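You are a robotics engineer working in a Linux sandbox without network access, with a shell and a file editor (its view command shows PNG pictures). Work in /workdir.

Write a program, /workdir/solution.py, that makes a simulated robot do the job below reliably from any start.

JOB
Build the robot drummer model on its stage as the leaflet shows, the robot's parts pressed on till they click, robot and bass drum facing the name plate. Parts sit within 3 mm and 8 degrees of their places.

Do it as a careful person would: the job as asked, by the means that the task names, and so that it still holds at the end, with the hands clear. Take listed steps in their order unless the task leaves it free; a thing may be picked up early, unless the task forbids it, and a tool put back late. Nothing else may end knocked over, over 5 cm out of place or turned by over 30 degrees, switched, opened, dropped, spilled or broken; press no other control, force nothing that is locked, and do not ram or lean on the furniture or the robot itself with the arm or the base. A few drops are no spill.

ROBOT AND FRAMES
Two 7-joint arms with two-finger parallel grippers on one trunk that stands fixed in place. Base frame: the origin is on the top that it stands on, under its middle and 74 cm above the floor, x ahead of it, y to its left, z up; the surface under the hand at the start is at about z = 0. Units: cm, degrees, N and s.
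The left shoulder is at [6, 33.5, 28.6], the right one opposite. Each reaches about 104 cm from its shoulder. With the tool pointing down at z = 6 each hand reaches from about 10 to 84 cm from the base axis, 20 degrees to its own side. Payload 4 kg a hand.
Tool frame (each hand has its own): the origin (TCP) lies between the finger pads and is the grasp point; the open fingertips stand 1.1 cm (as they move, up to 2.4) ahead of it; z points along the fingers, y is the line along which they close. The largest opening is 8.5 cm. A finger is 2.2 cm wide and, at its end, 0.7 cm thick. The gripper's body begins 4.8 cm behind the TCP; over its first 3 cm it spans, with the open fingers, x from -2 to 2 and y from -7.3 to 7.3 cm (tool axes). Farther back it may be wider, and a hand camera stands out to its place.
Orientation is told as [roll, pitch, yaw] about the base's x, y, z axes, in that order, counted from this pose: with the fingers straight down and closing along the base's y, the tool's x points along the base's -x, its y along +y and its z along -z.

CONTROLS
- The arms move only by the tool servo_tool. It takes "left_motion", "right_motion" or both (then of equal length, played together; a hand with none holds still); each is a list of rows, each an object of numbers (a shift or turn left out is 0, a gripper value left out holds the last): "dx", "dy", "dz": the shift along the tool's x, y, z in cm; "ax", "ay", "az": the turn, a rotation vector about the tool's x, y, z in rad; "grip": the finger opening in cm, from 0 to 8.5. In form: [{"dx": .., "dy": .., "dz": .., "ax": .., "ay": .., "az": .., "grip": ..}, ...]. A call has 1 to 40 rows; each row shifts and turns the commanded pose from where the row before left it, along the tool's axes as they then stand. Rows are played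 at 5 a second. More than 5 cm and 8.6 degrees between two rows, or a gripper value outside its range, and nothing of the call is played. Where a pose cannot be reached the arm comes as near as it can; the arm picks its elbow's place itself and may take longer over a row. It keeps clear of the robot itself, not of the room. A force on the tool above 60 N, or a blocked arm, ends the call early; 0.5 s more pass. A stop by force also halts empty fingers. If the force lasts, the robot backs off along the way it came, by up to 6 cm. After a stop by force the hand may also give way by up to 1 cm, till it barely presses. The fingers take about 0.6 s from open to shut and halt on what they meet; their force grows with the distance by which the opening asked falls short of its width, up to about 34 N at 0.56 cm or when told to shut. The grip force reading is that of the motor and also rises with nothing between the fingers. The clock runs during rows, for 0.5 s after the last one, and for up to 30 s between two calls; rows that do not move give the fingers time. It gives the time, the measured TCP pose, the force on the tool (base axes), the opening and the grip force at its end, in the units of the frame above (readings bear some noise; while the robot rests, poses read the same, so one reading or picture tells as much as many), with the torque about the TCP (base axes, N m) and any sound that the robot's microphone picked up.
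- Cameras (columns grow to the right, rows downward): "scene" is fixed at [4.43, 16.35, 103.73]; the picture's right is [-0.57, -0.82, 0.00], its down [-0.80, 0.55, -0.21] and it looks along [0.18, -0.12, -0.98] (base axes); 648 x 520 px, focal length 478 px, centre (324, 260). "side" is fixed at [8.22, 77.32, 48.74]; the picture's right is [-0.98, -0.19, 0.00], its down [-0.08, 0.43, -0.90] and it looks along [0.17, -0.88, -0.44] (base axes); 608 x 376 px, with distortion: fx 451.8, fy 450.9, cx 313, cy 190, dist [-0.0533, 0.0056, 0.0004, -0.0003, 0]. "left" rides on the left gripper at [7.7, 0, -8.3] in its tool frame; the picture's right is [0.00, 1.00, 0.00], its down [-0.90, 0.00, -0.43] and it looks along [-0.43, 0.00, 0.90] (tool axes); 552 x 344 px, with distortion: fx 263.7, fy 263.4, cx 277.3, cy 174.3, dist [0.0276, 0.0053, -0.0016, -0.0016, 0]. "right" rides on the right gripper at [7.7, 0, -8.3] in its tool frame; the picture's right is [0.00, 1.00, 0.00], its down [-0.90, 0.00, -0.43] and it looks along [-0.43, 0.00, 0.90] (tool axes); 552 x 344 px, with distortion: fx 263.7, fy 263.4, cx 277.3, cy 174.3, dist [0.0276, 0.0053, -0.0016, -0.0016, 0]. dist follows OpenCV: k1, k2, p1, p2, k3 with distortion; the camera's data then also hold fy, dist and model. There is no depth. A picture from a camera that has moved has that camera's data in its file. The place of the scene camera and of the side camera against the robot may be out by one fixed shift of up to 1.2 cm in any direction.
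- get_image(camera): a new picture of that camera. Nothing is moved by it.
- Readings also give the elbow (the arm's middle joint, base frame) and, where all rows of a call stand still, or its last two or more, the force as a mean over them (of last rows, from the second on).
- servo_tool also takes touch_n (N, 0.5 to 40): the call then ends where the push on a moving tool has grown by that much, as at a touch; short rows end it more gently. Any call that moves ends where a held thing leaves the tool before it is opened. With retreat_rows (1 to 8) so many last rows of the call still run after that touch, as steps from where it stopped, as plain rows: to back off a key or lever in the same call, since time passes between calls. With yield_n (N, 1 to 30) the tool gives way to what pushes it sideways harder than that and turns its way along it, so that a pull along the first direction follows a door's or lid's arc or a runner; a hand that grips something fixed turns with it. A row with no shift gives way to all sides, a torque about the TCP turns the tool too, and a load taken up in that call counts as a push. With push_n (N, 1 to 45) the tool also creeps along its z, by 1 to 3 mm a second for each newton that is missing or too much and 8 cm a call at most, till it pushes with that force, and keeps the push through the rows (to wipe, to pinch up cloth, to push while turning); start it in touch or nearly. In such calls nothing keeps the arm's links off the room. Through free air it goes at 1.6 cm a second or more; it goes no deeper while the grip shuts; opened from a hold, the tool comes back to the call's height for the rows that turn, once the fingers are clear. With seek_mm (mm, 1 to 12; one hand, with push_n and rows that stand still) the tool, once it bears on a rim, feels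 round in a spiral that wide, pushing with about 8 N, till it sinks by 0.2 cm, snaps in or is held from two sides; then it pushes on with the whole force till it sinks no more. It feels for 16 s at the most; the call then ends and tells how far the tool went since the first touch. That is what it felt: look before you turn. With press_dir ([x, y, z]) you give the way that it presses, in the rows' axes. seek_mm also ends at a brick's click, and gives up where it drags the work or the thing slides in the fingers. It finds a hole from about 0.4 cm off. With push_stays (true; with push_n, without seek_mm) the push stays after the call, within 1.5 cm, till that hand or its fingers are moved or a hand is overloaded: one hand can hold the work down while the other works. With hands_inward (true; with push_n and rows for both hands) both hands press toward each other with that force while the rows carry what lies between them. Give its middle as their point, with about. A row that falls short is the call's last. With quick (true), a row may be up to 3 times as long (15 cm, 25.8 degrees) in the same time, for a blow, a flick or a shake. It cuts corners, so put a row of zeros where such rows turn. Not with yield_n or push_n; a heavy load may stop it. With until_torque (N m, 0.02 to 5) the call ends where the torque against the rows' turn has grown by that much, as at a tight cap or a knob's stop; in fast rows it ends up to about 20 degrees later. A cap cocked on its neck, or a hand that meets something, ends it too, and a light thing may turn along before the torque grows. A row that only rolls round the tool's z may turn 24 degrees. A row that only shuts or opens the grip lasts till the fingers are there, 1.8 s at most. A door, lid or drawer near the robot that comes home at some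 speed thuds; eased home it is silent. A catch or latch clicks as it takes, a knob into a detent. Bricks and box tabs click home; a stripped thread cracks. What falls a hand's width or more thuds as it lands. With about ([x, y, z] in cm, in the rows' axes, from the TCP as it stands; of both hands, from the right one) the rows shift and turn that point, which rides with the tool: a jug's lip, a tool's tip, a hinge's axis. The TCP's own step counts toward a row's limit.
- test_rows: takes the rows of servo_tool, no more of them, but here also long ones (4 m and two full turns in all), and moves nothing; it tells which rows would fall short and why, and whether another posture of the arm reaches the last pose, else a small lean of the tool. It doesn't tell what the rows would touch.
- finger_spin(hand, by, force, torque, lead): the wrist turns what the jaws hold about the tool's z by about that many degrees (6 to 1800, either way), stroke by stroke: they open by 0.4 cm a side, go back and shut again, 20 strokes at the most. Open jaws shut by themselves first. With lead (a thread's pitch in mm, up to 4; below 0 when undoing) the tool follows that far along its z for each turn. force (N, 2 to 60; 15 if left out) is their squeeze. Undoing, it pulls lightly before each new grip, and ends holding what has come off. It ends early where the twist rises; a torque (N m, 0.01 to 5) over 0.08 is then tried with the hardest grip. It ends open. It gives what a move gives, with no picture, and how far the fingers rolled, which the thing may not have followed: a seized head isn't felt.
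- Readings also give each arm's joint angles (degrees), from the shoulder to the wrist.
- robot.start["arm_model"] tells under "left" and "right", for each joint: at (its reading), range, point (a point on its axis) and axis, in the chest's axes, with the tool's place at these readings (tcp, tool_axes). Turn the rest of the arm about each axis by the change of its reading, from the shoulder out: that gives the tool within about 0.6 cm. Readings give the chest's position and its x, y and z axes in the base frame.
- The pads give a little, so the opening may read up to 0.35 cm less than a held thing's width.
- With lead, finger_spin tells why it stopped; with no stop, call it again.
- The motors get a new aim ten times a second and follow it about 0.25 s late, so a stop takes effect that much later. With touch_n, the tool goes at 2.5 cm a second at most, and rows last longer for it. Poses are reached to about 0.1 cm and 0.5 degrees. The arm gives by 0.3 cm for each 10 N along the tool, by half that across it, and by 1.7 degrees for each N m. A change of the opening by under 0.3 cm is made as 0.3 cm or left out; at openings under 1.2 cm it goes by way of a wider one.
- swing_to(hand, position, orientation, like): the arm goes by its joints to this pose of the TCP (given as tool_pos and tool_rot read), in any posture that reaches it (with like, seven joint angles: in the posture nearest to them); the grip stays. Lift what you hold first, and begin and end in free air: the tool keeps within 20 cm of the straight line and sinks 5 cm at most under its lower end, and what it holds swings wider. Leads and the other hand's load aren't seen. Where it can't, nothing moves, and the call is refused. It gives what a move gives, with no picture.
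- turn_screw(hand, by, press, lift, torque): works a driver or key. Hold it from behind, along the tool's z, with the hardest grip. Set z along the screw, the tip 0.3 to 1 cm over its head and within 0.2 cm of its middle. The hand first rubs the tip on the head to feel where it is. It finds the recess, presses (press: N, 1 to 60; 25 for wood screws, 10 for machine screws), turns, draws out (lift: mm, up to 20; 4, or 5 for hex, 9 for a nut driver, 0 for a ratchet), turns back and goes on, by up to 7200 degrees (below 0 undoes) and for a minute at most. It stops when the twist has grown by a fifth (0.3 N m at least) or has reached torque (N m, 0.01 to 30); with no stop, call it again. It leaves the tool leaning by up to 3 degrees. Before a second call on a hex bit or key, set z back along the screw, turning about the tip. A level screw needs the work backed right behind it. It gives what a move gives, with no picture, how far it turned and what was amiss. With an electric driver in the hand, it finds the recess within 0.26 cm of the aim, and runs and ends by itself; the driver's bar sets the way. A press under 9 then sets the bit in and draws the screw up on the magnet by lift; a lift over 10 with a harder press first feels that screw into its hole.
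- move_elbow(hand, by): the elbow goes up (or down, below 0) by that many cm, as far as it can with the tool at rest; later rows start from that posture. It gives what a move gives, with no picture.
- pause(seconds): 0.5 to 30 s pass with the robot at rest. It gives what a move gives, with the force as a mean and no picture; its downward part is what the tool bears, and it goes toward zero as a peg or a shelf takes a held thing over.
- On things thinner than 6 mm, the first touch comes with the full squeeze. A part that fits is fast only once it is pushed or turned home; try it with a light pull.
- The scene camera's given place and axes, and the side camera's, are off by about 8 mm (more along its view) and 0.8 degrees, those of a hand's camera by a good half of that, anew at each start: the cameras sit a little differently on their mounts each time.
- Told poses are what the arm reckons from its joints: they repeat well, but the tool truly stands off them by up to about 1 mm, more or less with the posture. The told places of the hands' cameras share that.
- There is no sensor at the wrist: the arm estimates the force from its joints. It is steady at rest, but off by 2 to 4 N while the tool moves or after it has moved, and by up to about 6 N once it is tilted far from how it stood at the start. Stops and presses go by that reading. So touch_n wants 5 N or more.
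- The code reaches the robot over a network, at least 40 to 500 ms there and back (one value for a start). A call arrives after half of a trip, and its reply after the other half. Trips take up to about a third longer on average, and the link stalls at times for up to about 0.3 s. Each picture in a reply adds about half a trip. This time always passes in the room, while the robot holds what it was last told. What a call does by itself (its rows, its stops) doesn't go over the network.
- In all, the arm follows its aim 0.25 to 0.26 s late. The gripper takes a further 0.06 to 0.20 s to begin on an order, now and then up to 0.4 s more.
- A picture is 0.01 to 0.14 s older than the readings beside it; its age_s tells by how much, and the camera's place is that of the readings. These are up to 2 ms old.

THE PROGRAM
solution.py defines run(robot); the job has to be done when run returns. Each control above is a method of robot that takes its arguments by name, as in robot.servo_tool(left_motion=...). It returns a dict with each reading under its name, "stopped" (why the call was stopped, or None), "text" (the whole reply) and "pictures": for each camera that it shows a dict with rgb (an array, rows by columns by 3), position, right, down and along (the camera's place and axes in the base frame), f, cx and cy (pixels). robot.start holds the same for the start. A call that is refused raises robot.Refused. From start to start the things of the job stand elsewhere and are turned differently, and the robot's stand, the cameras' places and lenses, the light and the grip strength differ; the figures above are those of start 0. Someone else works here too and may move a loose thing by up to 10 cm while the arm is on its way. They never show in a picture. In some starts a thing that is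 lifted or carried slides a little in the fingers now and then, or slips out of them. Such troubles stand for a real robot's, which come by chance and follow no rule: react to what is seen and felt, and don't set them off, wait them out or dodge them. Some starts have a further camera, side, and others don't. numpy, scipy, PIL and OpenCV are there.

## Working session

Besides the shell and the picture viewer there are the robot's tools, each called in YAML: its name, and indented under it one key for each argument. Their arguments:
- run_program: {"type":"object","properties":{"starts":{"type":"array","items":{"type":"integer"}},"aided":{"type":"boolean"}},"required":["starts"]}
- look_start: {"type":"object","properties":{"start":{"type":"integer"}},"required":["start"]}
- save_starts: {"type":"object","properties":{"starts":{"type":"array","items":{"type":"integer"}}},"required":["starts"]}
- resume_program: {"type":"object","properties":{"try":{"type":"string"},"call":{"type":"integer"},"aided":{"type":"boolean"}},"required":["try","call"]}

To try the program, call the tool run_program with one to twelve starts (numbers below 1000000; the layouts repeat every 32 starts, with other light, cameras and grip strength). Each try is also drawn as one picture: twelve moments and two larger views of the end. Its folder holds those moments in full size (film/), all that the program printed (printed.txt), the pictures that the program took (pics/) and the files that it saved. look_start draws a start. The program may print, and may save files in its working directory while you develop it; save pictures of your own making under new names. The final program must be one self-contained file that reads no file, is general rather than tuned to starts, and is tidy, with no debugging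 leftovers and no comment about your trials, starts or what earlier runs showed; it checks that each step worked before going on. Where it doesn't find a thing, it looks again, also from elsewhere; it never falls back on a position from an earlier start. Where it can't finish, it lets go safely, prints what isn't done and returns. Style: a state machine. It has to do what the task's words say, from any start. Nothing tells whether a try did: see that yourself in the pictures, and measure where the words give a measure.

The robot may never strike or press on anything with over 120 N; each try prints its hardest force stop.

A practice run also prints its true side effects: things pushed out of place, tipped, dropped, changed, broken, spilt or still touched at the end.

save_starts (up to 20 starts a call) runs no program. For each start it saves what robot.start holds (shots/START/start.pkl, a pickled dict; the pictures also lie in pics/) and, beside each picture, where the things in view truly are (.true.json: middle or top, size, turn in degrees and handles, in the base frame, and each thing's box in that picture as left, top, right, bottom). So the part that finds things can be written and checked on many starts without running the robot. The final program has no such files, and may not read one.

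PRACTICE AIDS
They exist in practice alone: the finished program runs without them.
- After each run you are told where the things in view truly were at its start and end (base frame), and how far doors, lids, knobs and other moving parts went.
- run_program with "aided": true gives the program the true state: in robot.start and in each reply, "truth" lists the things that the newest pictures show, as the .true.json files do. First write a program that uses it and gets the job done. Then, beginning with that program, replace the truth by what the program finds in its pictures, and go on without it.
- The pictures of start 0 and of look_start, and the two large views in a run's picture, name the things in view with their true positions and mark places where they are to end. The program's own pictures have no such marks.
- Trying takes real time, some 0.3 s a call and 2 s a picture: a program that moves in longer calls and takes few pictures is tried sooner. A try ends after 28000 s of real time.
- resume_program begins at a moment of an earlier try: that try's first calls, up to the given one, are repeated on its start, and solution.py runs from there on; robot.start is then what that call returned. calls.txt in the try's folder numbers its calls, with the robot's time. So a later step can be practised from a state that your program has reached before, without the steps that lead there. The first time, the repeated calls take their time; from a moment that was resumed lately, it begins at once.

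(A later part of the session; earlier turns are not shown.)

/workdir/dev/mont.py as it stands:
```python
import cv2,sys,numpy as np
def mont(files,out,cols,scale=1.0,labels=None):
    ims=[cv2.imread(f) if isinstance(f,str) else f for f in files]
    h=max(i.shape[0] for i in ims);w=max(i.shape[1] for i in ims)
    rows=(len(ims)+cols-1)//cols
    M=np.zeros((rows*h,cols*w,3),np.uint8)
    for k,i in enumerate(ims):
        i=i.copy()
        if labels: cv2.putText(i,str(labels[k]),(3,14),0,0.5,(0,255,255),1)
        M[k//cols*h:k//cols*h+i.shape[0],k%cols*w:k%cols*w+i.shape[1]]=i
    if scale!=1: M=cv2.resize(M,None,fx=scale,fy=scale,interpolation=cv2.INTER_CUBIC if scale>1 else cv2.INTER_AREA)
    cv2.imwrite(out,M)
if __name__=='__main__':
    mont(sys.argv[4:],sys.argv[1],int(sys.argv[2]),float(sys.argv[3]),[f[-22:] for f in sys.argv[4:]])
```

View /workdir/tmp/a.png

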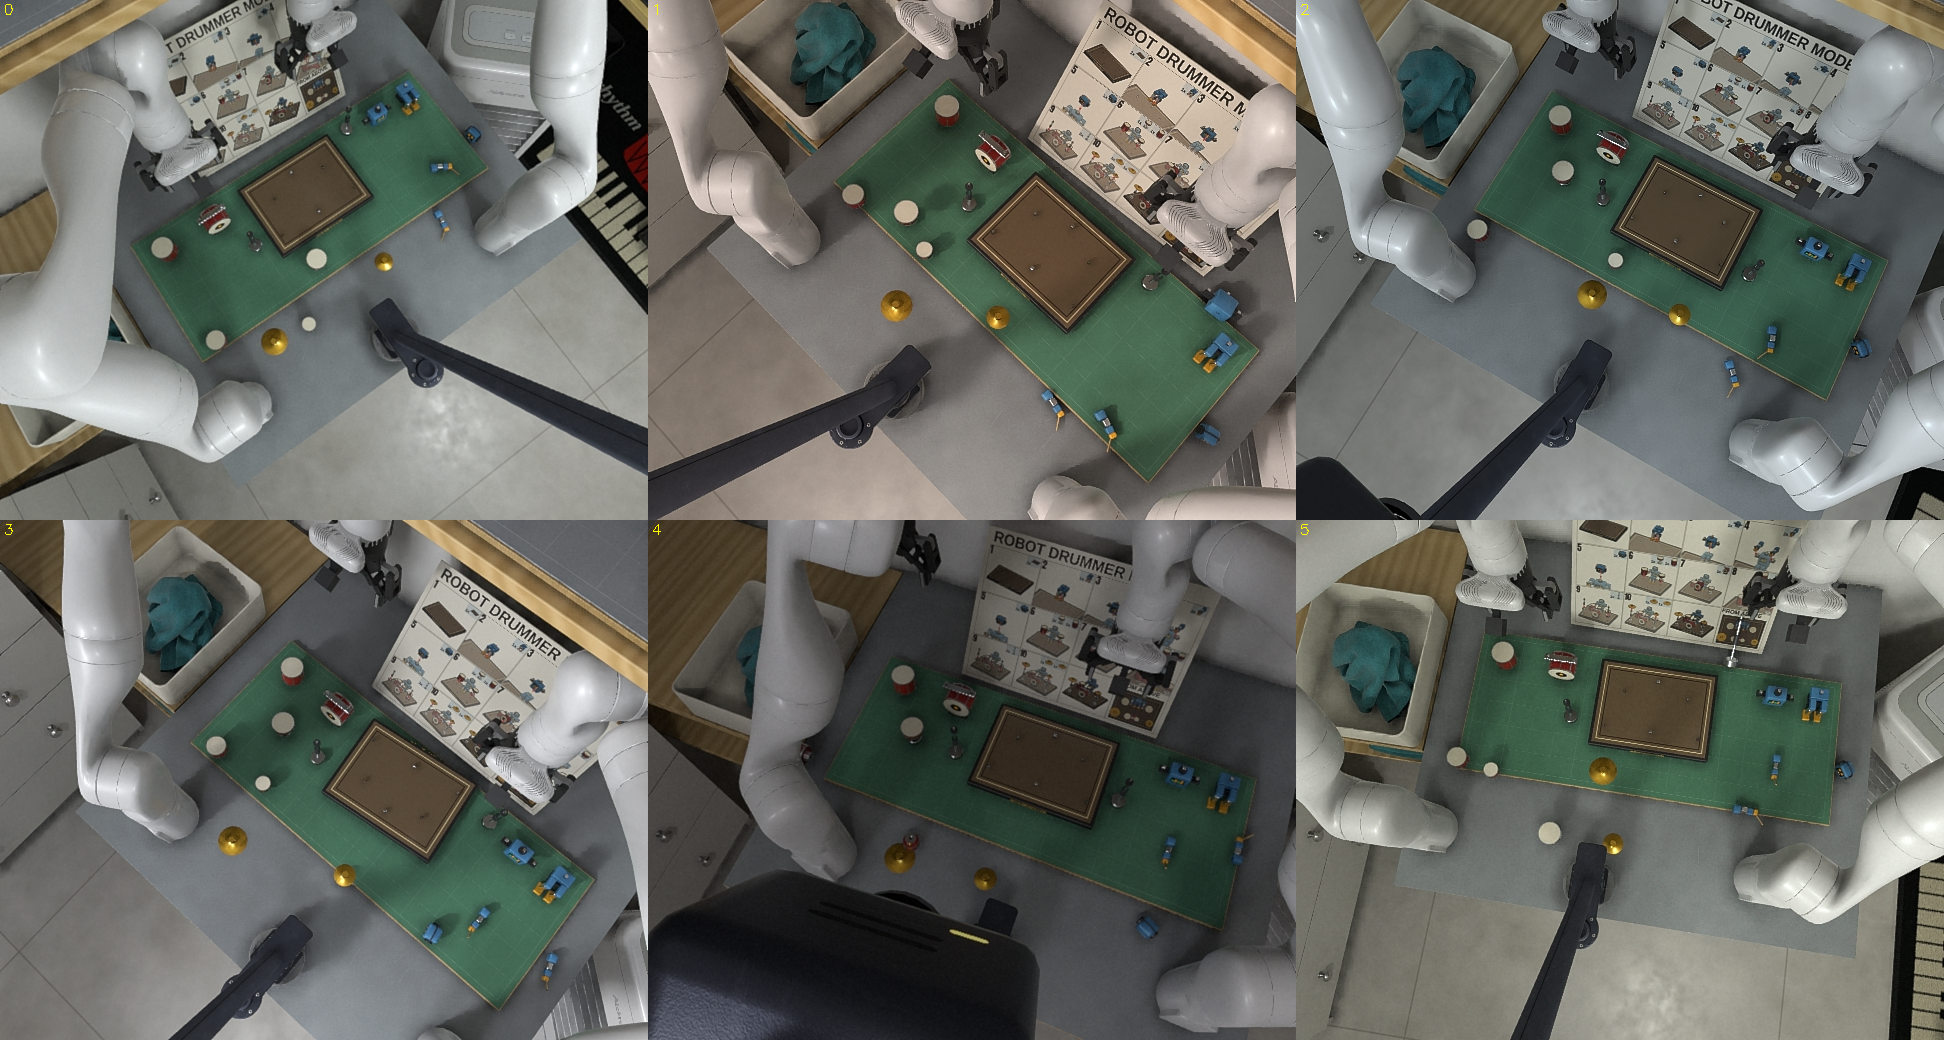

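```bash
cd /workdir; cat > dev/truth.py <<'E'
import json,glob
def truth(s):
    T=[]
    for f in sorted(glob.glob(f'/workdir/shots/{s}/pics/000_*.true.json')):
        for t in json.load(open(f))['things']:
            if not any(u['name']==t['name'] and u.get('centre')==t.get('centre') for u in T): T.append(t)
    return T
E
python3 - <<'E'
import sys; sys.path.insert(0,'dev')
from truth import truth
from collections import defaultdict
D=defaultdict(list)
for s in range(32):
    for t in truth(s): D[t['name']].append((s,t))
for n,l in D.items():
    print(n, {tuple(t['size']) for s,t in l}, {k for s,t in l for k in t})
    print('  '+' | '.join(f"{s}:{t['centre'][0]},{t['centre'][1]},{t['centre'][2]} y{t['yaw']:.0f}"+(f" T{t['tilt']}" if t['tilt'] else '') for s,t in l))
E
```

```text
model stage {(25.0, 19.0, 2.5)} {'tilt', 'size', 'yaw', 'foot_top_z', 'name', 'box', 'centre'}
  0:37.3,-2.5,2.2 y-90 | 1:37.3,-2.5,2.2 y-90 | 2:38.0,-2.5,2.2 y-90 | 3:39.1,2.9,2.2 y96 | 4:37.3,2.5,2.2 y-90 | 5:37.3,-7.5,2.2 y-90 | 6:39.5,-3.7,2.2 y90 | 7:37.3,-2.5,2.2 y-90 | 8:37.3,-7.5,2.2 y-90 | 9:33.9,-1.5,2.2 y-91 | 10:37.3,-2.5,2.2 y-90 | 11:32.3,-2.5,2.2 y-90 | 12:37.3,-2.5,2.2 y-90 | 13:37.3,-2.5,2.2 y-90 | 14:37.3,-2.5,2.2 y-90 | 15:37.3,-2.5,2.2 y-90 | 16:37.3,-2.5,2.2 y-90 | 17:37.3,-2.5,2.2 y-90 | 18:37.3,-2.5,2.2 y-90 | 19:37.3,-2.5,2.2 y-90 | 20:32.3,-7.5,2.2 y-90 | 21:37.3,-7.5,2.2 y-90 | 22:37.3,-2.5,2.2 y-90 | 23:37.3,-2.5,2.2 y-90 | 24:36.8,2.6,2.2 y-89 | 25:37.3,2.5,2.2 y-90 | 26:37.3,2.5,2.2 y-90 | 27:37.3,-2.5,2.2 y-90 | 28:37.3,-2.5,2.2 y-90 | 29:37.3,-2.5,2.2 y-90 | 30:37.3,-2.5,2.2 y-90 | 31:37.3,-2.5,2.2 y-90
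model bass drum {(6.6, 4.0, 8.7)} {'tilt', 'size', 'yaw', 'foot_top_z', 'name', 'box', 'centre'}
  0:42.8,17.5,5.3 y-90 | 1:42.8,17.5,5.3 y-90 | 2:43.5,17.5,5.3 y-90 | 3:42.8,22.5,5.3 y-90 | 4:42.8,22.5,5.3 y-90 | 5:42.8,12.5,5.3 y-90 | 6:42.8,17.5,5.3 y-90 | 7:42.8,17.5,5.3 y-90 | 8:42.8,12.5,5.3 y-90 | 9:39.7,18.4,5.3 y-91 | 10:42.8,17.5,5.3 y-90 | 11:37.8,17.5,5.3 y-90 | 12:42.8,17.5,5.3 y-90 | 13:42.8,17.5,5.3 y-90 | 14:42.8,17.5,5.3 y-90 | 15:42.8,17.5,5.3 y-90 | 16:42.8,17.5,5.3 y-90 | 17:42.8,17.5,5.3 y-90 | 18:42.8,17.5,5.3 y-90 | 19:42.8,17.5,5.3 y-90 | 20:37.8,12.5,5.3 y-90 | 21:42.8,12.5,5.3 y-90 | 22:42.8,17.5,5.3 y-90 | 23:42.8,17.5,5.3 y-90 | 24:41.9,22.7,5.3 y-89 | 25:42.8,22.5,5.3 y-90 | 26:42.8,22.5,5.3 y-90 | 27:42.8,17.5,5.3 y-90 | 28:42.8,17.5,5.3 y-90 | 29:42.8,17.5,5.3 y-90 | 30:42.8,17.5,5.3 y-90 | 31:42.8,17.5,5.3 y-90
small model tom {(3.0, 3.0, 2.7)} {'tilt', 'size', 'yaw', 'foot_top_z', 'name', 'centre'}
  0:12.6,13.4,1.4 y-132 | 1:21.0,13.8,2.3 y153 | 2:23.6,5.9,2.3 y-124 | 3:21.9,23.7,2.3 y-81 | 4:13.5,20.2,1.5 y-14 T174 | 5:19.2,23.3,2.3 y156 | 6:6.0,19.7,1.4 y12 | 7:23.3,16.2,2.3 y-18 | 8:12.9,-0.8,1.4 y48 | 9:4.7,11.9,1.4 y165 | 10:11.7,26.1,1.4 y-139 | 11:17.5,23.8,2.3 y144 | 12:14.2,12.3,1.4 y15 | 13:14.7,14.4,1.4 y-116 | 14:13.8,4.0,1.4 y-123 | 15:14.6,14.3,1.5 y92 T90 | 16:13.0,6.0,1.4 y-83 | 17:12.7,24.9,1.4 y-148 | 18:19.1,11.8,2.3 y126 | 19:23.9,3.8,2.3 y62 | 20:14.2,13.6,2.3 y-102 | 21:24.5,-8.0,2.3 y-124 | 22:22.0,18.8,2.3 y-126 | 23:20.7,3.2,2.3 y-111 | 24:9.1,23.4,1.4 y-7 | 25:21.0,15.0,2.3 y56 | 26:21.8,14.0,2.3 y-7 | 27:12.1,4.7,1.4 y96 | 28:22.1,15.2,2.3 y-139 | 29:23.3,13.6,2.3 y-50 | 30:11.1,2.9,1.4 y27 | 31:12.5,19.5,1.4 y-116 T180
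large model tom {(4.0, 4.0, 3.5)} {'tilt', 'size', 'yaw', 'foot_top_z', 'name', 'centre'}
  0:20.7,31.2,2.7 y92 | 1:19.2,30.4,2.7 y-17 | 2:15.9,32.7,1.8 y-133 | 3:21.4,35.7,2.7 y9 | 4:21.6,47.1,2.0 y1 T90 | 5:20.6,30.4,2.7 y73 | 6:21.3,33.2,2.7 y34 | 7:19.7,32.4,2.7 y-95 | 8:19.8,32.5,1.8 y113 | 9:17.5,35.4,2.7 y21 | 10:21.5,33.2,2.7 y-36 | 11:17.1,34.3,2.7 y58 | 12:19.2,31.8,2.7 y151 | 13:14.7,40.1,2.0 y-132 T90 | 14:24.5,40.6,2.0 y179 T90 | 15:20.8,35.4,2.7 y-141 | 16:21.8,34.1,2.7 y-146 | 17:22.4,34.2,2.7 y-34 | 18:17.8,34.3,1.8 y82 | 19:19.3,30.1,2.7 y119 | 20:15.9,28.1,2.7 y-123 | 21:19.1,26.8,2.7 y175 | 22:22.6,31.5,2.7 y-171 | 23:19.6,30.6,2.7 y-74 | 24:19.9,38.0,2.7 y-24 | 25:24.8,35.5,2.7 y-90 | 26:18.9,37.5,2.7 y-102 | 27:14.8,36.6,1.8 y-147 | 28:24.8,30.5,2.7 y-90 | 29:14.6,34.2,2.0 y90 T90 | 30:21.7,35.4,2.7 y-142 | 31:22.2,30.9,2.7 y-177
model floor tom {(4.6, 4.6, 5.2)} {'tilt', 'size', 'yaw', 'foot_top_z', 'name', 'box', 'centre'}
  0:43.3,30.0,3.5 y-90 | 1:43.3,30.0,3.5 y-90 | 2:43.9,30.1,3.5 y-90 | 3:43.3,35.0,3.5 y-90 | 4:43.3,35.0,3.5 y-90 | 5:43.3,25.0,3.5 y-90 | 6:43.3,30.0,3.5 y-90 | 7:43.3,30.0,3.5 y-90 | 8:43.3,25.0,3.5 y-90 | 9:40.4,30.9,3.5 y-91 | 10:43.3,30.0,3.5 y-90 | 11:38.3,30.0,3.5 y-90 | 12:43.3,30.0,3.5 y-90 | 13:43.3,30.0,3.5 y-90 | 14:43.3,30.0,3.5 y-90 | 15:43.3,30.0,3.5 y-90 | 16:43.3,30.0,3.5 y-90 | 17:43.3,30.0,3.5 y-90 | 18:43.3,30.0,3.5 y-90 | 19:43.3,30.0,3.5 y-90 | 20:38.3,25.0,3.5 y-90 | 21:43.3,25.0,3.5 y-90 | 22:43.3,30.0,3.5 y-90 | 23:43.3,30.0,3.5 y-90 | 24:42.1,35.3,3.5 y-89 | 25:43.3,35.0,3.5 y-90 | 26:43.3,35.0,3.5 y-90 | 27:43.3,30.0,3.5 y-90 | 28:43.3,30.0,3.5 y-90 | 29:43.3,30.0,3.5 y-90 | 30:43.3,30.0,3.5 y-90 | 31:43.3,30.0,3.5 y-90
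model snare drum {(4.4, 4.4, 4.9)} {'tilt', 'size', 'yaw', 'foot_top_z', 'name', 'box', 'centre'}
  0:22.8,4.4,3.4 y53 | 1:23.4,20.6,3.4 y-70 | 2:34.0,23.5,3.4 y-90 | 3:33.3,28.5,3.4 y-90 | 4:33.3,28.5,3.4 y-90 | 5:8.4,9.1,2.5 y77 | 6:7.0,7.4,2.5 y176 | 7:16.5,22.7,1.9 y46 T79 | 8:13.7,20.5,2.5 y-115 | 9:17.4,24.4,3.4 y-15 | 10:33.3,23.5,3.4 y-90 | 11:17.9,4.8,3.4 y159 | 12:11.3,23.5,2.5 y-129 | 13:33.3,23.5,3.4 y-90 | 14:33.3,23.5,3.4 y-90 | 15:2.6,16.2,2.5 y29 | 16:5.6,9.1,2.5 y168 | 17:21.7,25.0,3.4 y-156 | 18:19.4,23.6,3.4 y-22 | 19:13.8,5.6,2.5 y-59 | 20:28.3,18.5,3.4 y-90 | 21:7.9,8.7,2.5 y-119 | 22:14.1,18.9,2.5 y52 | 23:12.0,5.6,2.5 y37 | 24:8.0,14.7,2.5 y-107 | 25:15.8,25.4,1.9 y79 T77 | 26:11.6,9.4,2.5 y-12 | 27:33.3,23.5,3.4 y-90 | 28:16.5,2.7,1.9 y85 T77 | 29:10.9,16.7,2.5 y104 | 30:23.0,13.6,3.4 y-67 | 31:12.6,9.5,2.5 y-163
model cymbal stand {(2.8, 2.8, 10.8)} {'tilt', 'size', 'yaw', 'foot_top_z', 'name', 'box', 'centre'}
  0:33.8,13.3,6.3 y-145 | 0:45.3,-19.5,6.3 y-90 | 1:33.3,14.5,6.3 y-90 | 1:45.3,-19.5,6.3 y-90 | 2:34.0,14.5,6.3 y-90 | 2:34.2,-18.2,6.3 y-21 | 3:33.3,19.5,6.3 y-90 | 3:45.3,-14.5,6.3 y-90 | 4:33.3,19.5,6.3 y-90 | 4:35.1,-12.9,6.3 y-5 | 5:33.3,9.5,6.3 y-90 | 5:54.1,-22.3,4.7 y-60 T46 | 6:49.2,12.4,6.3 y-36 | 6:45.3,-19.5,6.3 y-90 | 7:49.7,2.9,6.3 y5 | 7:45.3,-19.5,6.3 y-90 | 8:33.3,9.5,6.3 y-90 | 8:44.1,-23.4,6.3 y112 | 9:30.1,15.6,6.3 y-91 | 9:36.1,-17.6,6.3 y-105 | 10:33.3,14.5,6.3 y-90 | 10:45.3,-19.5,6.3 y-90 | 11:28.3,14.5,6.3 y-90 | 11:49.0,-16.5,4.8 y30 T44 | 12:33.3,14.5,6.3 y-90 | 12:45.3,-19.5,6.3 y-90 | 13:33.3,14.5,6.3 y-90 | 13:53.9,-18.6,4.8 y10 T45 | 14:33.3,14.5,6.3 y-90 | 14:45.3,-19.5,6.3 y-90 | 15:33.3,14.5,6.3 y-90 | 15:40.0,-18.2,6.3 y147 | 16:49.6,2.3,6.3 y-175 | 16:45.3,-19.5,6.3 y-90 | 17:33.3,14.5,6.3 y-90 | 17:45.3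,-19.5,6.3 y-90 | 18:33.3,14.5,6.3 y-90 | 18:45.3,-19.5,6.3 y-90 | 19:33.3,14.5,6.3 y-90 | 19:54.2,-16.5,4.9 y-107 T42 | 20:28.3,9.5,6.3 y-90 | 20:34.0,-23.7,6.3 y-80 | 21:33.3,9.5,6.3 y-90 | 21:52.5,-24.8,5.4 y3 | 22:33.3,14.5,6.3 y-90 | 22:45.3,-19.5,6.3 y-90 | 23:35.5,13.2,6.3 y-122 | 23:38.2,-18.2,6.3 y24 | 24:32.4,19.5,6.3 y-89 | 24:45.1,-14.2,6.3 y-89 | 25:33.3,19.5,6.3 y-90 | 25:53.8,-1.3,4.7 y-168 T46 | 26:48.1,17.9,6.3 y0 | 26:45.3,-14.5,6.3 y-90 | 27:33.3,14.5,6.3 y-90 | 27:54.4,-8.2,5.0 y99 T40 | 28:33.3,14.5,6.3 y-90 | 28:54.3,-22.3,4.8 y-29 T44 | 29:33.3,14.5,6.3 y-90 | 29:45.3,-19.5,6.3 y-90 | 30:33.3,14.5,6.3 y-90 | 30:54.1,-8.4,4.8 y-6 T46 | 31:33.3,14.5,6.3 y-90 | 31:35.7,-18.2,6.3 y-176
large model cymbal {(5.8, 5.5, 1.6)} {'tilt', 'size', 'yaw', 'foot_top_z', 'name', 'centre'}
  0:14.0,21.6,0.8 y-173 | 1:10.5,10.7,0.8 y-155 | 2:16.0,7.0,0.8 y34 | 3:9.9,21.2,0.8 y16 | 4:10.1,21.1,0.8 y156 | 5:22.9,1.0,1.7 y-90 | 6:20.6,24.7,1.7 y5 | 7:19.6,5.2,1.7 y-48 | 8:18.6,9.8,1.7 y108 T18 | 9:18.6,14.5,1.7 y-132 | 10:14.8,4.1,0.8 y-136 | 11:0.2,10.6,0.8 y-44 | 12:22.9,6.0,1.7 y-90 | 13:6.1,20.4,0.8 y-13 | 14:20.6,21.5,1.7 y56 | 15:18.3,5.4,1.6 y11 T17 | 16:20.0,2.0,1.7 y113 | 17:13.1,7.7,0.8 y27 | 18:11.8,7.4,0.8 y85 | 19:11.1,15.0,0.8 y-117 | 20:15.7,-0.1,1.7 y-60 | 21:20.2,2.3,1.7 y155 | 22:21.1,2.3,1.7 y-94 | 23:19.0,22.4,1.7 y6 | 24:18.4,9.5,1.7 y115 | 25:10.1,14.1,0.8 y-113 | 26:4.3,18.5,0.8 y-30 | 27:16.7,12.8,1.3 y45 T11 | 28:12.7,11.3,0.8 y-18 | 29:12.5,2.4,0.8 y-162 | 30:6.9,14.3,0.8 y11 | 31:22.9,6.0,1.7 y-90
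small model cymbal {(4.2, 4.0, 1.6)} {'tilt', 'size', 'yaw', 'foot_top_z', 'name', 'centre'}
  0:14.8,-8.3,0.8 y-178 | 1:21.7,-4.0,1.7 y19 | 2:20.7,-9.9,1.7 y178 | 3:19.1,0.2,1.7 y-156 | 4:12.3,5.0,0.8 y-132 | 5:8.5,-3.4,0.8 y14 | 6:10.7,-9.6,0.8 y-30 | 7:23.9,-3.8,1.7 y-111 | 8:21.1,-4.3,1.7 y-164 | 9:17.7,-2.2,1.7 y-58 | 10:15.6,-12.6,0.8 y26 | 11:15.9,-6.3,1.7 y20 | 12:17.6,-11.2,1.4 y-29 T17 | 13:19.4,-8.6,1.7 y46 | 14:13.1,-7.0,0.8 y16 | 15:11.3,-7.7,0.8 y171 | 16:19.2,-14.4,1.7 y-69 | 17:12.3,-1.8,0.8 y132 | 18:16.3,-13.3,0.8 y-75 | 19:13.0,-3.3,0.8 y160 | 20:9.3,-19.1,0.8 y102 | 21:17.1,-15.0,1.3 y-50 T15 | 22:13.0,-8.4,0.8 y-58 | 23:18.1,-6.8,1.5 y-108 T21 | 24:20.4,-2.6,1.7 y136 | 25:19.2,-7.9,1.7 y120 | 26:18.2,-0.2,1.5 y-92 T23 | 27:21.6,-5.9,1.7 y-178 | 28:13.1,-4.7,0.8 y-168 | 29:14.6,-10.1,0.8 y143 | 30:23.1,-8.1,1.7 y30 | 31:20.1,-16.4,1.7 y-179
seated robot legs {(3.7, 6.3, 5.5)} {'tilt', 'size', 'yaw', 'foot_top_z', 'name', 'centre'}
  0:43.3,-35.5,3.7 y-90 | 1:43.3,-35.5,3.7 y-90 | 2:44.1,-35.4,3.7 y-90 | 3:43.4,-30.5,3.7 y-90 | 4:43.3,-30.5,3.7 y-90 | 5:43.4,-40.5,3.7 y-90 | 6:43.3,-35.5,3.7 y-90 | 7:43.3,-35.5,3.7 y-90 | 8:43.3,-40.5,3.7 y-90 | 9:39.5,-34.6,3.7 y-91 | 10:43.3,-35.5,3.7 y-90 | 11:38.3,-35.5,3.7 y-90 | 12:43.3,-35.5,3.7 y-90 | 13:43.3,-35.5,3.7 y-90 | 14:43.4,-35.5,3.7 y-90 | 15:43.3,-35.5,3.7 y-90 | 16:43.4,-35.5,3.7 y-90 | 17:43.3,-35.5,3.7 y-90 | 18:43.4,-35.5,3.7 y-90 | 19:43.3,-35.5,3.7 y-90 | 20:38.4,-40.5,3.7 y-90 | 21:43.4,-40.5,3.7 y-90 | 22:43.4,-35.5,3.7 y-90 | 23:43.3,-35.5,3.7 y-90 | 24:43.5,-30.2,3.7 y-89 | 25:43.3,-30.5,3.7 y-90 | 26:43.3,-30.5,3.7 y-90 | 27:43.3,-35.5,3.7 y-90 | 28:43.4,-35.5,3.7 y-90 | 29:43.4,-35.5,3.7 y-90 | 30:43.3,-35.5,3.7 y-90 | 31:43.3,-35.5,3.7 y-90
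robot torso {(7.8, 2.8, 5.3)} {'tilt', 'size', 'yaw', 'foot_top_z', 'name', 'centre'}
  0:43.8,-27.0,3.6 y-90 | 1:51.5,-31.3,1.8 y95 T108 | 2:44.5,-26.9,3.6 y-90 | 3:43.8,-22.0,3.6 y-90 | 4:43.8,-22.0,3.6 y-90 | 5:43.8,-32.0,3.6 y-90 | 6:43.8,-27.0,3.6 y-90 | 7:51.4,-30.1,1.8 y87 T110 | 8:43.8,-32.0,3.6 y-90 | 9:40.1,-26.1,3.6 y-91 | 10:43.8,-27.0,3.6 y-90 | 11:38.8,-27.0,3.6 y-90 | 12:43.8,-27.0,3.6 y-90 | 13:43.8,-27.0,3.6 y-90 | 14:43.8,-27.0,3.6 y-90 | 15:43.8,-27.0,3.6 y-90 | 16:43.8,-27.0,3.6 y-90 | 17:43.8,-27.0,3.6 y-90 | 18:43.8,-27.0,3.6 y-90 | 19:43.8,-27.0,3.6 y-90 | 20:38.8,-32.0,3.6 y-90 | 21:43.8,-32.0,3.6 y-90 | 22:43.8,-27.0,3.6 y-90 | 23:51.1,-28.9,2.0 y-80 T77 | 24:43.8,-21.7,3.6 y-89 | 25:43.8,-22.0,3.6 y-90 | 26:43.8,-22.0,3.6 y-90 | 27:43.8,-27.0,3.6 y-90 | 28:43.8,-27.0,3.6 y-90 | 29:43.8,-27.0,3.6 y-90 | 30:43.8,-27.0,3.6 y-90 | 31:43.8,-27.0,3.6 y-90
robot arm {(1.5, 6.7, 2.9)} {'tilt', 'size', 'yaw', 'foot_top_z', 'name', 'centre'}
  0:14.2,-23.6,0.6 y169 T90 | 0:24.1,-32.3,1.5 y-119 T90 | 1:16.5,-21.9,0.6 y-103 T90 | 1:20.1,-30.5,1.5 y-108 T90 | 2:14.4,-23.8,0.6 y-137 T90 | 2:23.7,-26.8,1.5 y-162 T90 | 3:30.2,-39.2,1.5 y-73 | 3:28.2,-24.0,2.4 y-90 | 4:34.7,-36.5,1.5 y1 T90 | 4:28.2,-24.0,2.4 y-90 | 5:18.3,-29.7,1.5 y-94 T90 | 5:28.2,-34.0,2.4 y-90 | 6:21.9,-22.5,1.5 y-50 T90 | 6:27.2,-43.4,1.1 y-92 T90 | 7:28.2,-21.5,2.4 y-90 | 7:16.2,-24.8,1.0 y-180 T99 | 8:28.2,-26.5,2.4 y-90 | 8:28.2,-34.0,2.4 y-90 | 9:24.7,-42.0,0.6 y3 T90 | 9:18.8,-26.2,1.5 y162 T90 | 10:18.8,-23.9,1.5 y170 T90 | 10:28.2,-29.0,2.4 y-90 | 11:13.4,-25.2,1.5 y-118 T90 | 11:19.9,-42.0,1.0 y-91 T79 | 12:15.4,-24.6,0.6 y-58 T90 | 12:28.2,-29.0,2.4 y-90 | 13:28.2,-21.5,2.4 y-90 | 13:28.2,-29.0,2.4 y-90 | 14:28.2,-21.5,2.4 y-90 | 14:28.2,-29.0,2.4 y-90 | 15:28.2,-21.5,2.4 y-90 | 15:16.7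,-28.2,0.6 y81 T90 | 16:28.2,-21.5,2.4 y-90 | 16:31.6,-43.7,0.6 y10 T90 | 17:19.6,-28.8,1.5 y142 T90 | 17:28.2,-29.0,2.4 y-90 | 18:24.0,-40.1,1.5 y-86 T90 | 18:21.4,-26.8,1.5 y51 T90 | 19:28.2,-21.5,2.4 y-90 | 19:19.3,-27.2,1.5 y-148 T90 | 20:23.2,-26.5,2.4 y-90 | 20:23.2,-34.0,2.4 y-90 | 21:15.4,-34.3,0.6 y151 T90 | 21:20.4,-26.6,1.5 y-168 T90 | 22:18.1,-23.1,1.4 y180 T92 | 22:28.2,-29.0,2.4 y-90 | 23:18.5,-29.6,1.4 y180 T95 | 23:26.3,-44.0,1.5 y-74 | 24:28.1,-16.5,2.4 y-89 | 24:20.6,-19.8,1.5 y82 T90 | 25:23.9,-20.6,1.5 y94 T90 | 25:15.9,-20.8,0.6 y-52 T90 | 26:28.2,-16.5,2.4 y-90 | 26:21.4,-21.7,1.5 y-72 T90 | 27:28.2,-21.5,2.4 y-90 | 27:23.9,-27.5,1.5 y-129 T90 | 28:28.2,-21.5,2.4 y-90 | 28:18.3,-27.1,1.4 y-167 T79 | 29:28.2,-21.5,2.4 y-90 | 29:20.3,-29.8,1.5 y-98 T90 | 30:28.2,-21.5,2.4 y-90 | 30:28.2,-29.0,2.4 y-90 | 31:28.2,-21.5,2.4 y-90 | 31:24.0,-40.8,1.5 y-104 T90
robot head {(3.8, 2.6, 2.5)} {'tilt', 'size', 'yaw', 'foot_top_z', 'name', 'centre'}
  0:27.4,-43.3,1.6 y-170 T21 | 1:31.8,-43.4,1.6 y-76 T19 | 2:31.6,-42.8,1.8 y-127 T18 | 3:21.5,-18.9,2.2 y-169 | 4:14.5,-24.1,1.3 y62 | 5:30.7,-48.2,1.7 y-145 T16 | 6:11.5,-25.8,1.3 y124 | 7:28.3,-36.5,2.2 y-90 | 8:19.0,-32.8,2.2 y-68 | 9:20.2,-36.5,2.2 y56 | 10:27.5,-43.1,1.3 y-170 | 11:23.3,-36.5,2.2 y-90 | 12:28.3,-36.5,2.2 y-90 | 13:20.8,-23.4,2.2 y-103 | 14:21.0,-29.3,2.2 y-10 | 15:29.2,-43.4,1.3 y30 | 16:19.3,-24.6,2.2 y55 | 17:31.9,-43.1,1.7 y8 T23 | 18:28.3,-36.5,2.2 y-90 | 19:24.1,-36.6,2.2 y124 | 20:12.9,-27.8,1.9 y36 T23 | 21:28.3,-41.5,2.2 y-90 | 22:28.3,-36.5,2.2 y-90 | 23:19.3,-22.1,2.2 y18 | 24:24.8,-33.1,2.2 y-83 | 25:28.3,-31.5,2.2 y-90 | 26:29.8,-38.4,1.7 y145 T25 | 27:25.0,-43.3,1.7 y-50 T15 | 28:25.0,-43.5,1.3 y178 | 29:29.5,-43.4,1.7 y111 T20 | 30:14.8,-28.0,1.3 y-117 | 31:20.1,-25.7,2.2 y-89
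drummer leaflet {(42.0, 19.3, 26.5)} {'tilt', 'size', 'yaw', 'foot_top_z', 'name', 'box', 'centre'}
  0:63.4,-4.2,13.3 y-91 | 1:62.1,-4.4,13.3 y-87 | 2:63.2,-2.5,13.3 y-90 | 3:62.3,0.4,13.3 y-91 | 4:61.0,4.7,13.3 y-90 | 5:63.6,-7.9,13.3 y-91 | 6:63.6,-3.2,13.3 y-90 | 7:63.2,-2.5,13.3 y-90 | 8:63.3,-6.1,13.3 y-91 | 9:58.2,-2.5,13.3 y-90 | 10:62.3,-1.1,13.3 y-89 | 11:58.2,-2.5,13.3 y-90 | 12:62.5,-2.9,13.3 y-92 | 14:63.3,-4.4,13.3 y-89 | 15:62.6,-5.3,13.3 y-93 | 19:63.2,-2.5,13.3 y-90 | 20:58.0,-9.8,13.3 y-92 | 21:63.5,-0.2,13.3 y-89 | 22:62.2,-1.7,13.3 y-92 | 23:63.2,-2.5,13.3 y-90 | 24:62.1,-0.3,13.3 y-90 | 25:63.2,2.5,13.3 y-90 | 28:63.4,-5.8,13.3 y-89 | 29:61.0,-4.0,13.3 y-90 | 30:63.3,-0.6,13.3 y-89 | 31:62.9,0.7,13.3 y-93
green project board {(78.0, 31.0, 0.9)} {'tilt', 'size', 'yaw', 'foot_top_z', 'name', 'box', 'centre'}
  13:34.3,-2.5,0.5 y-90 | 16:34.3,-2.5,0.5 y-90 | 17:34.3,-2.5,0.5 y-90 | 18:34.3,-2.5,0.5 y-90 | 26:34.3,2.5,0.5 y-90 | 27:34.3,-2.5,0.5 y-90
```

look_start:
  start: 14

```text
clock: 0.0
left_tool_pos: [48.53, 24.44, 22.78]
left_tool_rot: [0.0, 0.0, 0.0]
left_contact_force: [0.0, 0.0, 0.0]
left_torque: [0.0, 0.0, 0.0]
left_width: 8.53
left_gripper_force: 0.0
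left_joint angles: [-11.8, 25.0, -33.2, 94.5, 14.8, 65.0, 154.7]
left_elbow: [23.0, 37.21, 66.89]
right_tool_pos: [51.47, -17.3, 22.8]
right_tool_rot: [0.0, 0.0, 0.0]
right_contact_force: [0.0, 0.0, 0.0]
right_torque: [0.0, 0.0, 0.0]
right_width: 8.53
right_gripper_force: 0.0
right_joint angles: [-7.8, 34.1, -44.4, 84.8, 24.4, 71.1, 140.3]
right_elbow: [28.91, -36.81, 63.7]
chest position: [0.01, 0.0, 28.59]
chest axes: [[1.0, 0.0, 0.0], [0.0, 1.0, 0.0], [0.0, 0.0, 1.0]]
pictures: runs/003_start14/pics/000_scene.png, runs/003_start14/pics/000_right.png, runs/003_start14/pics/000_left.png, runs/003_start14/pics/000_side.png
```

```bash
cd /workdir; python3 - <<'E'
import sys; sys.path.insert(0,'dev')
from mont import mont
mont([f'shots/{i}/pics/000_side.png' for i in range(9)],'tmp/a.png',3,1,list(range(9)))
E
```

```text
(no output)
```

View /workdir/tmp/a.png

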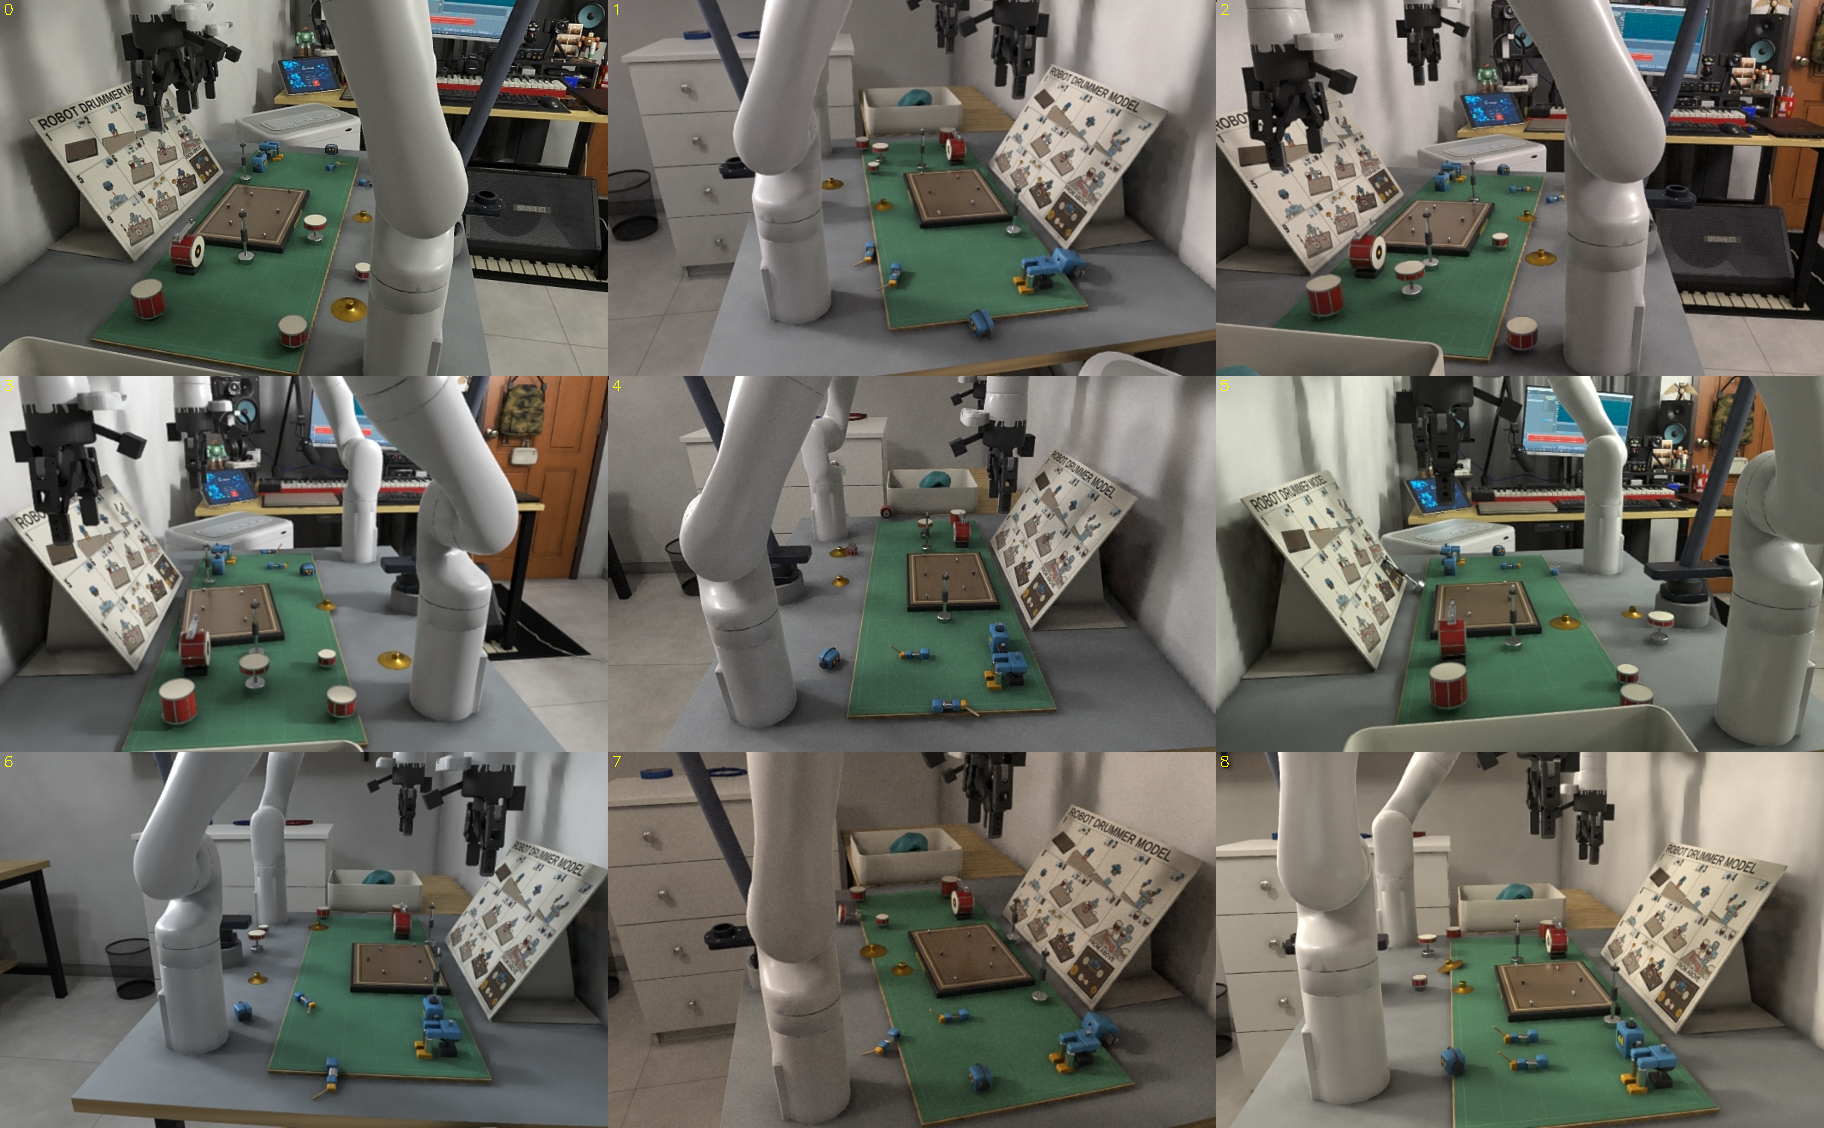

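```bash
cd /workdir; cat > dev/base0.py <<'E'
import numpy as np, cv2, pickle, time, math
from scipy.spatial.transform import Rotation as Rot
R0=np.diag([-1.,1,-1])
def rpy2R(r): return Rot.from_euler('xyz',r,degrees=True).as_matrix()@R0
def R2rpy(R): return Rot.from_matrix(R@R0).as_euler('xyz',degrees=True)
class B:
    def __init__(s,robot):
        s.r=robot; s.last=robot.start; s.n=0
    def pose(s,h): return np.array(s.last[h+'_tool_pos'],float), rpy2R(s.last[h+'_tool_rot'])
    def rows(s,p0,Ra,p1,Rb,step=4.5,ang=8.0,grip=None):
        rv=Rot.from_matrix(Ra.T@Rb).as_rotvec()
        n=max(1,int(math.ceil(max(np.linalg.norm(p1-p0)/step,np.degrees(np.linalg.norm(rv))/ang))))
        out=[];R=Ra
        for i in range(n):
            d=R.T@(p1-p0)/n
            row=dict(dx=float(d[0]),dy=float(d[1]),dz=float(d[2]),ax=float(rv[0]/n),ay=float(rv[1]/n),az=float(rv[2]/n))
            if grip is not None: row['grip']=grip
            out.append(row); R=R@Rot.from_rotvec(rv/n).as_matrix()
        return out
    def servo(s,h,rows,**k):
        for i in range(0,len(rows),40):
            s.last=s.r.servo_tool(**{h+'_motion':rows[i:i+40]},**k)
            if s.last['stopped']: print('STOP',s.last['stopped']); break
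        return s.last
    def move(s,h,p,R=None,step=4.5,grip=None,**k):
        p0,Ra=s.pose(h)
        if R is None: R=Ra
        R=np.array(R,float)
        if R.shape==(3,): R=rpy2R(R)
        s.servo(h,s.rows(p0,Ra,np.array(p,float),R,step,grip=grip),**k)
        q,Q=s.pose(h)
        print(h,'t',s.last['clock'],np.round(p,2),'err',np.round(q-p,2),'aerr %.2f'%np.degrees(Rot.from_matrix(Q.T@R).magnitude()),'F',s.last[h+'_contact_force'],'w',s.last[h+'_width'],'J',s.last[h+'_joint angles'])
        return s.last
    def grip(s,h,w):
        s.servo(h,[{'grip':w}]); print('grip',s.last[h+'_width'],s.last[h+'_gripper_force'])
    def img(s,c,name=None):
        r=s.r.get_image(camera=c)
        if name: pickle.dump(dict(r),open(name+'.pkl','wb'))
        return r
CAM=np.array([7.7,0,-8.3]); CAX=np.array([-0.4304,0,0.9026])
def campose(target,dist,yaw,pitch=0):
    R=rpy2R([0,pitch,yaw])
    c=np.array(target,float)-dist*(R@CAX)
    return c-R@CAM,R
E
cat dev/base0.py > solution.py; cat >> solution.py <<'E'
def run(robot):
    b=B(robot)
    b.move('left',[35,35,30],[0,0,0])
    print(b.last['text']); print(b.last.keys(), b.last['pictures'].keys())
    b.move('right',[40,-10,28],[0,0,0])
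    c=np.array([63.3,-4.4,13.3]); up=np.array([19.3,0,26.5]);up/=np.linalg.norm(up)
    for v,ys in ((9,(-15,-5,5,15)),(0,(15,5,-5,-15)),(-9,(-15,-5,5,15))):
        for y in ys:
            p,R=campose(c+up*(v-2)+[0,y,0],15.5,0,-28)
            b.move('right',p,R)
            r=b.img('right')
    print(r['text'], r.keys())
E
```

```text
(no output)
```

run_program:
  starts: [14]

```text
start 14: the program ran to its end; ended at 32 s after 26 calls; force stops 0; side effects: none; picture: runs/004_start14/film.png
truly, at the start (base frame, cm): model stage middle [37.3, -2.5, 2.2], turned -90.0 degrees; model bass drum middle [42.8, 17.5, 5.3], turned -90.0 degrees; small model tom middle [13.8, 4.0, 1.4], turned -123.0 degrees; large model tom middle [24.5, 40.6, 2.0], turned 179.0 degrees; model floor tom middle [43.3, 30.0, 3.5], turned -90.0 degrees; model snare drum middle [33.3, 23.5, 3.4], turned -90.0 degrees; model cymbal stand middle [33.3, 14.5, 6.3], turned -90.0 degrees; large model cymbal middle [20.6, 21.5, 1.7], turned 56.0 degrees; model cymbal stand middle [45.3, -19.5, 6.3], turned -90.0 degrees; small model cymbal middle [13.1, -7.0, 0.8], turned 16.0 degrees; seated robot legs middle [43.4, -35.5, 3.7], turned -90.0 degrees; robot torso middle [43.8, -27.0, 3.6], turned -90.0 degrees; robot arm middle [28.2, -21.5, 2.4], turned -90.0 degrees; robot arm middle [28.2, -29.0, 2.4], turned -90.0 degrees; robot head middle [21.0, -29.3, 2.2], turned -10.0 degrees; drummer leaflet middle [63.3, -4.4, 13.3], turned -89.0 degrees
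truly, at the end (base frame, cm): model stage middle [37.3, -2.5, 2.2], turned -90.0 degrees; model bass drum middle [42.8, 17.5, 5.3], turned -90.0 degrees; small model tom middle [13.8, 4.0, 1.4], turned -123.0 degrees; large model tom middle [24.5, 40.6, 2.0], turned 179.0 degrees; model floor tom middle [43.3, 30.0, 3.5], turned -90.0 degrees; model snare drum middle [33.3, 23.5, 3.4], turned -90.0 degrees; model cymbal stand middle [33.3, 14.5, 6.3], turned -90.0 degrees; large model cymbal middle [20.6, 21.5, 1.7], turned 56.0 degrees; model cymbal stand middle [45.3, -19.5, 6.3], turned -90.0 degrees; small model cymbal middle [13.1, -7.0, 0.8], turned 16.0 degrees; seated robot legs middle [43.4, -35.5, 3.7], turned -90.0 degrees; robot torso middle [43.8, -27.0, 3.6], turned -90.0 degrees; robot arm middle [28.2, -21.5, 2.4], turned -90.0 degrees; robot arm middle [28.2, -29.0, 2.4], turned -90.0 degrees; robot head middle [21.0, -29.3, 2.2], turned -10.0 degrees; drummer leaflet middle [63.5, -4.3, 13.3], turned -89.0 degrees
, -36.9, 63.69]
left joints allow a turn about the tool's z of: [70.0, -360.0]
chest position: [0.01, 0.0, 28.59]
chest axes: [[1.0, 0.0, 0.0], [0.0, 1.0, 0.0], [0.0, 0.0, 1.0]]
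dict_keys(['stopped', 'text', 'clock', 'left_tool_pos', 'left_tool_rot', 'left_contact_force', 'left_torque', 'left_width', 'left_gripper_force', 'left_joint angles', 'left_elbow', 'right_tool_pos', 'right_tool_rot', 'right_contact_force', 'right_torque', 'right_width', 'right_gripper_force', 'right_joint angles', 'right_elbow', "left joints allow a turn about the tool's z of", 'chest position', 'chest axes', 'pictures']) dict_keys([])
right t 4.5 [ 40 -10  28] err [-0.02  0.07  0.03] aerr 0.10 F [1.3, -0.7, -1.1] w 8.53 J [-0.8, 22.5, -49.4, 92.1, 17.7, 73.6, 128.5]
right t 6.8 [ 65.66 -19.4   24.47] err [ 0.06 -0.07 -0.13] aerr 0.54 F [-1.9, -0.5, 0.2] w 8.53 J [-6.9, 32.4, -37.2, 88.5, 42.4, 44.9, 133.2]
right t 9.0 [65.66 -9.4  24.47] err [0.   0.06 0.08] aerr 0.72 F [-0.3, -0.9, 0.0] w 8.53 J [8.1, 35.9, -33.7, 81.4, 46.1, 50.5, 122.1]
right t 11.3 [65.66  0.6  24.47] err [-0.1   0.   -0.03] aerr 0.23 F [-1.8, -1.0, -0.1] w 8.53 J [20.8, 42.7, -32.1, 68.1, 47.0, 59.5, 118.6]
right t 13.5 [65.66 10.6  24.47] err [ 0.01 -0.08 -0.06] aerr 0.35 F [-0.4, -0.8, 0.2] w 8.53 J [33.2, 52.0, -30.1, 48.4, 47.6, 69.5, 119.1]
right t 15.7 [60.36 10.6  17.19] err [0.01 0.   0.09] aerr 0.51 F [-0.6, 0.4, -0.2] w 8.53 J [34.8, 49.3, -26.9, 67.9, 51.7, 57.0, 104.1]
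right t 17.8 [60.36  0.6  17.19] err [ 0.05  0.08 -0.1 ] aerr 0.20 F [-0.6, 0.3, -0.7] w 8.53 J [24.3, 41.2, -27.0, 84.7, 52.6, 47.1, 104.2]
right t 20.0 [60.36 -9.4  17.19] err [-0.02  0.01  0.08] aerr 0.20 F [-0.7, 0.4, -0.9] w 8.53 J [12.5, 34.6, -27.4, 97.2, 53.1, 38.1, 108.3]
right t 22.1 [ 60.36 -19.4   17.19] err [ 0.04 -0.05 -0.08] aerr 0.33 F [-0.6, -0.3, 0.2] w 8.53 J [-1.4, 30.6, -28.8, 105.1, 52.2, 30.4, 117.0]
right t 24.3 [ 55.06 -19.4    9.92] err [-0.08 -0.03  0.02] aerr 0.33 F [0.4, -0.5, 1.1] w 8.53 J [19.1, 31.0, -3.0, 119.4, 73.5, 11.9, 87.9]
right t 26.6 [55.06 -9.4   9.92] err [-0.1   0.03 -0.03] aerr 0.20 F [-0.8, -1.3, -1.6] w 8.53 J [27.5, 35.4, -9.8, 110.6, 65.4, 23.3, 86.9]
right t 28.7 [55.06  0.6   9.92] err [ 0.01 -0.02 -0.14] aerr 0.29 F [-0.8, -1.1, -1.1] w 8.53 J [34.7, 41.8, -14.8, 97.4, 58.4, 34.7, 88.5]
right t 30.8 [55.06 10.6   9.92] err [-0.04  0.07  0.04] aerr 0.21 F [0.4, -0.6, 0.1] w 8.53 J [41.7, 49.4, -18.1, 80.3, 53.2, 46.1, 92.0]
taken dict_keys(['stopped', 'text', 'taken', 'pictures'])
```

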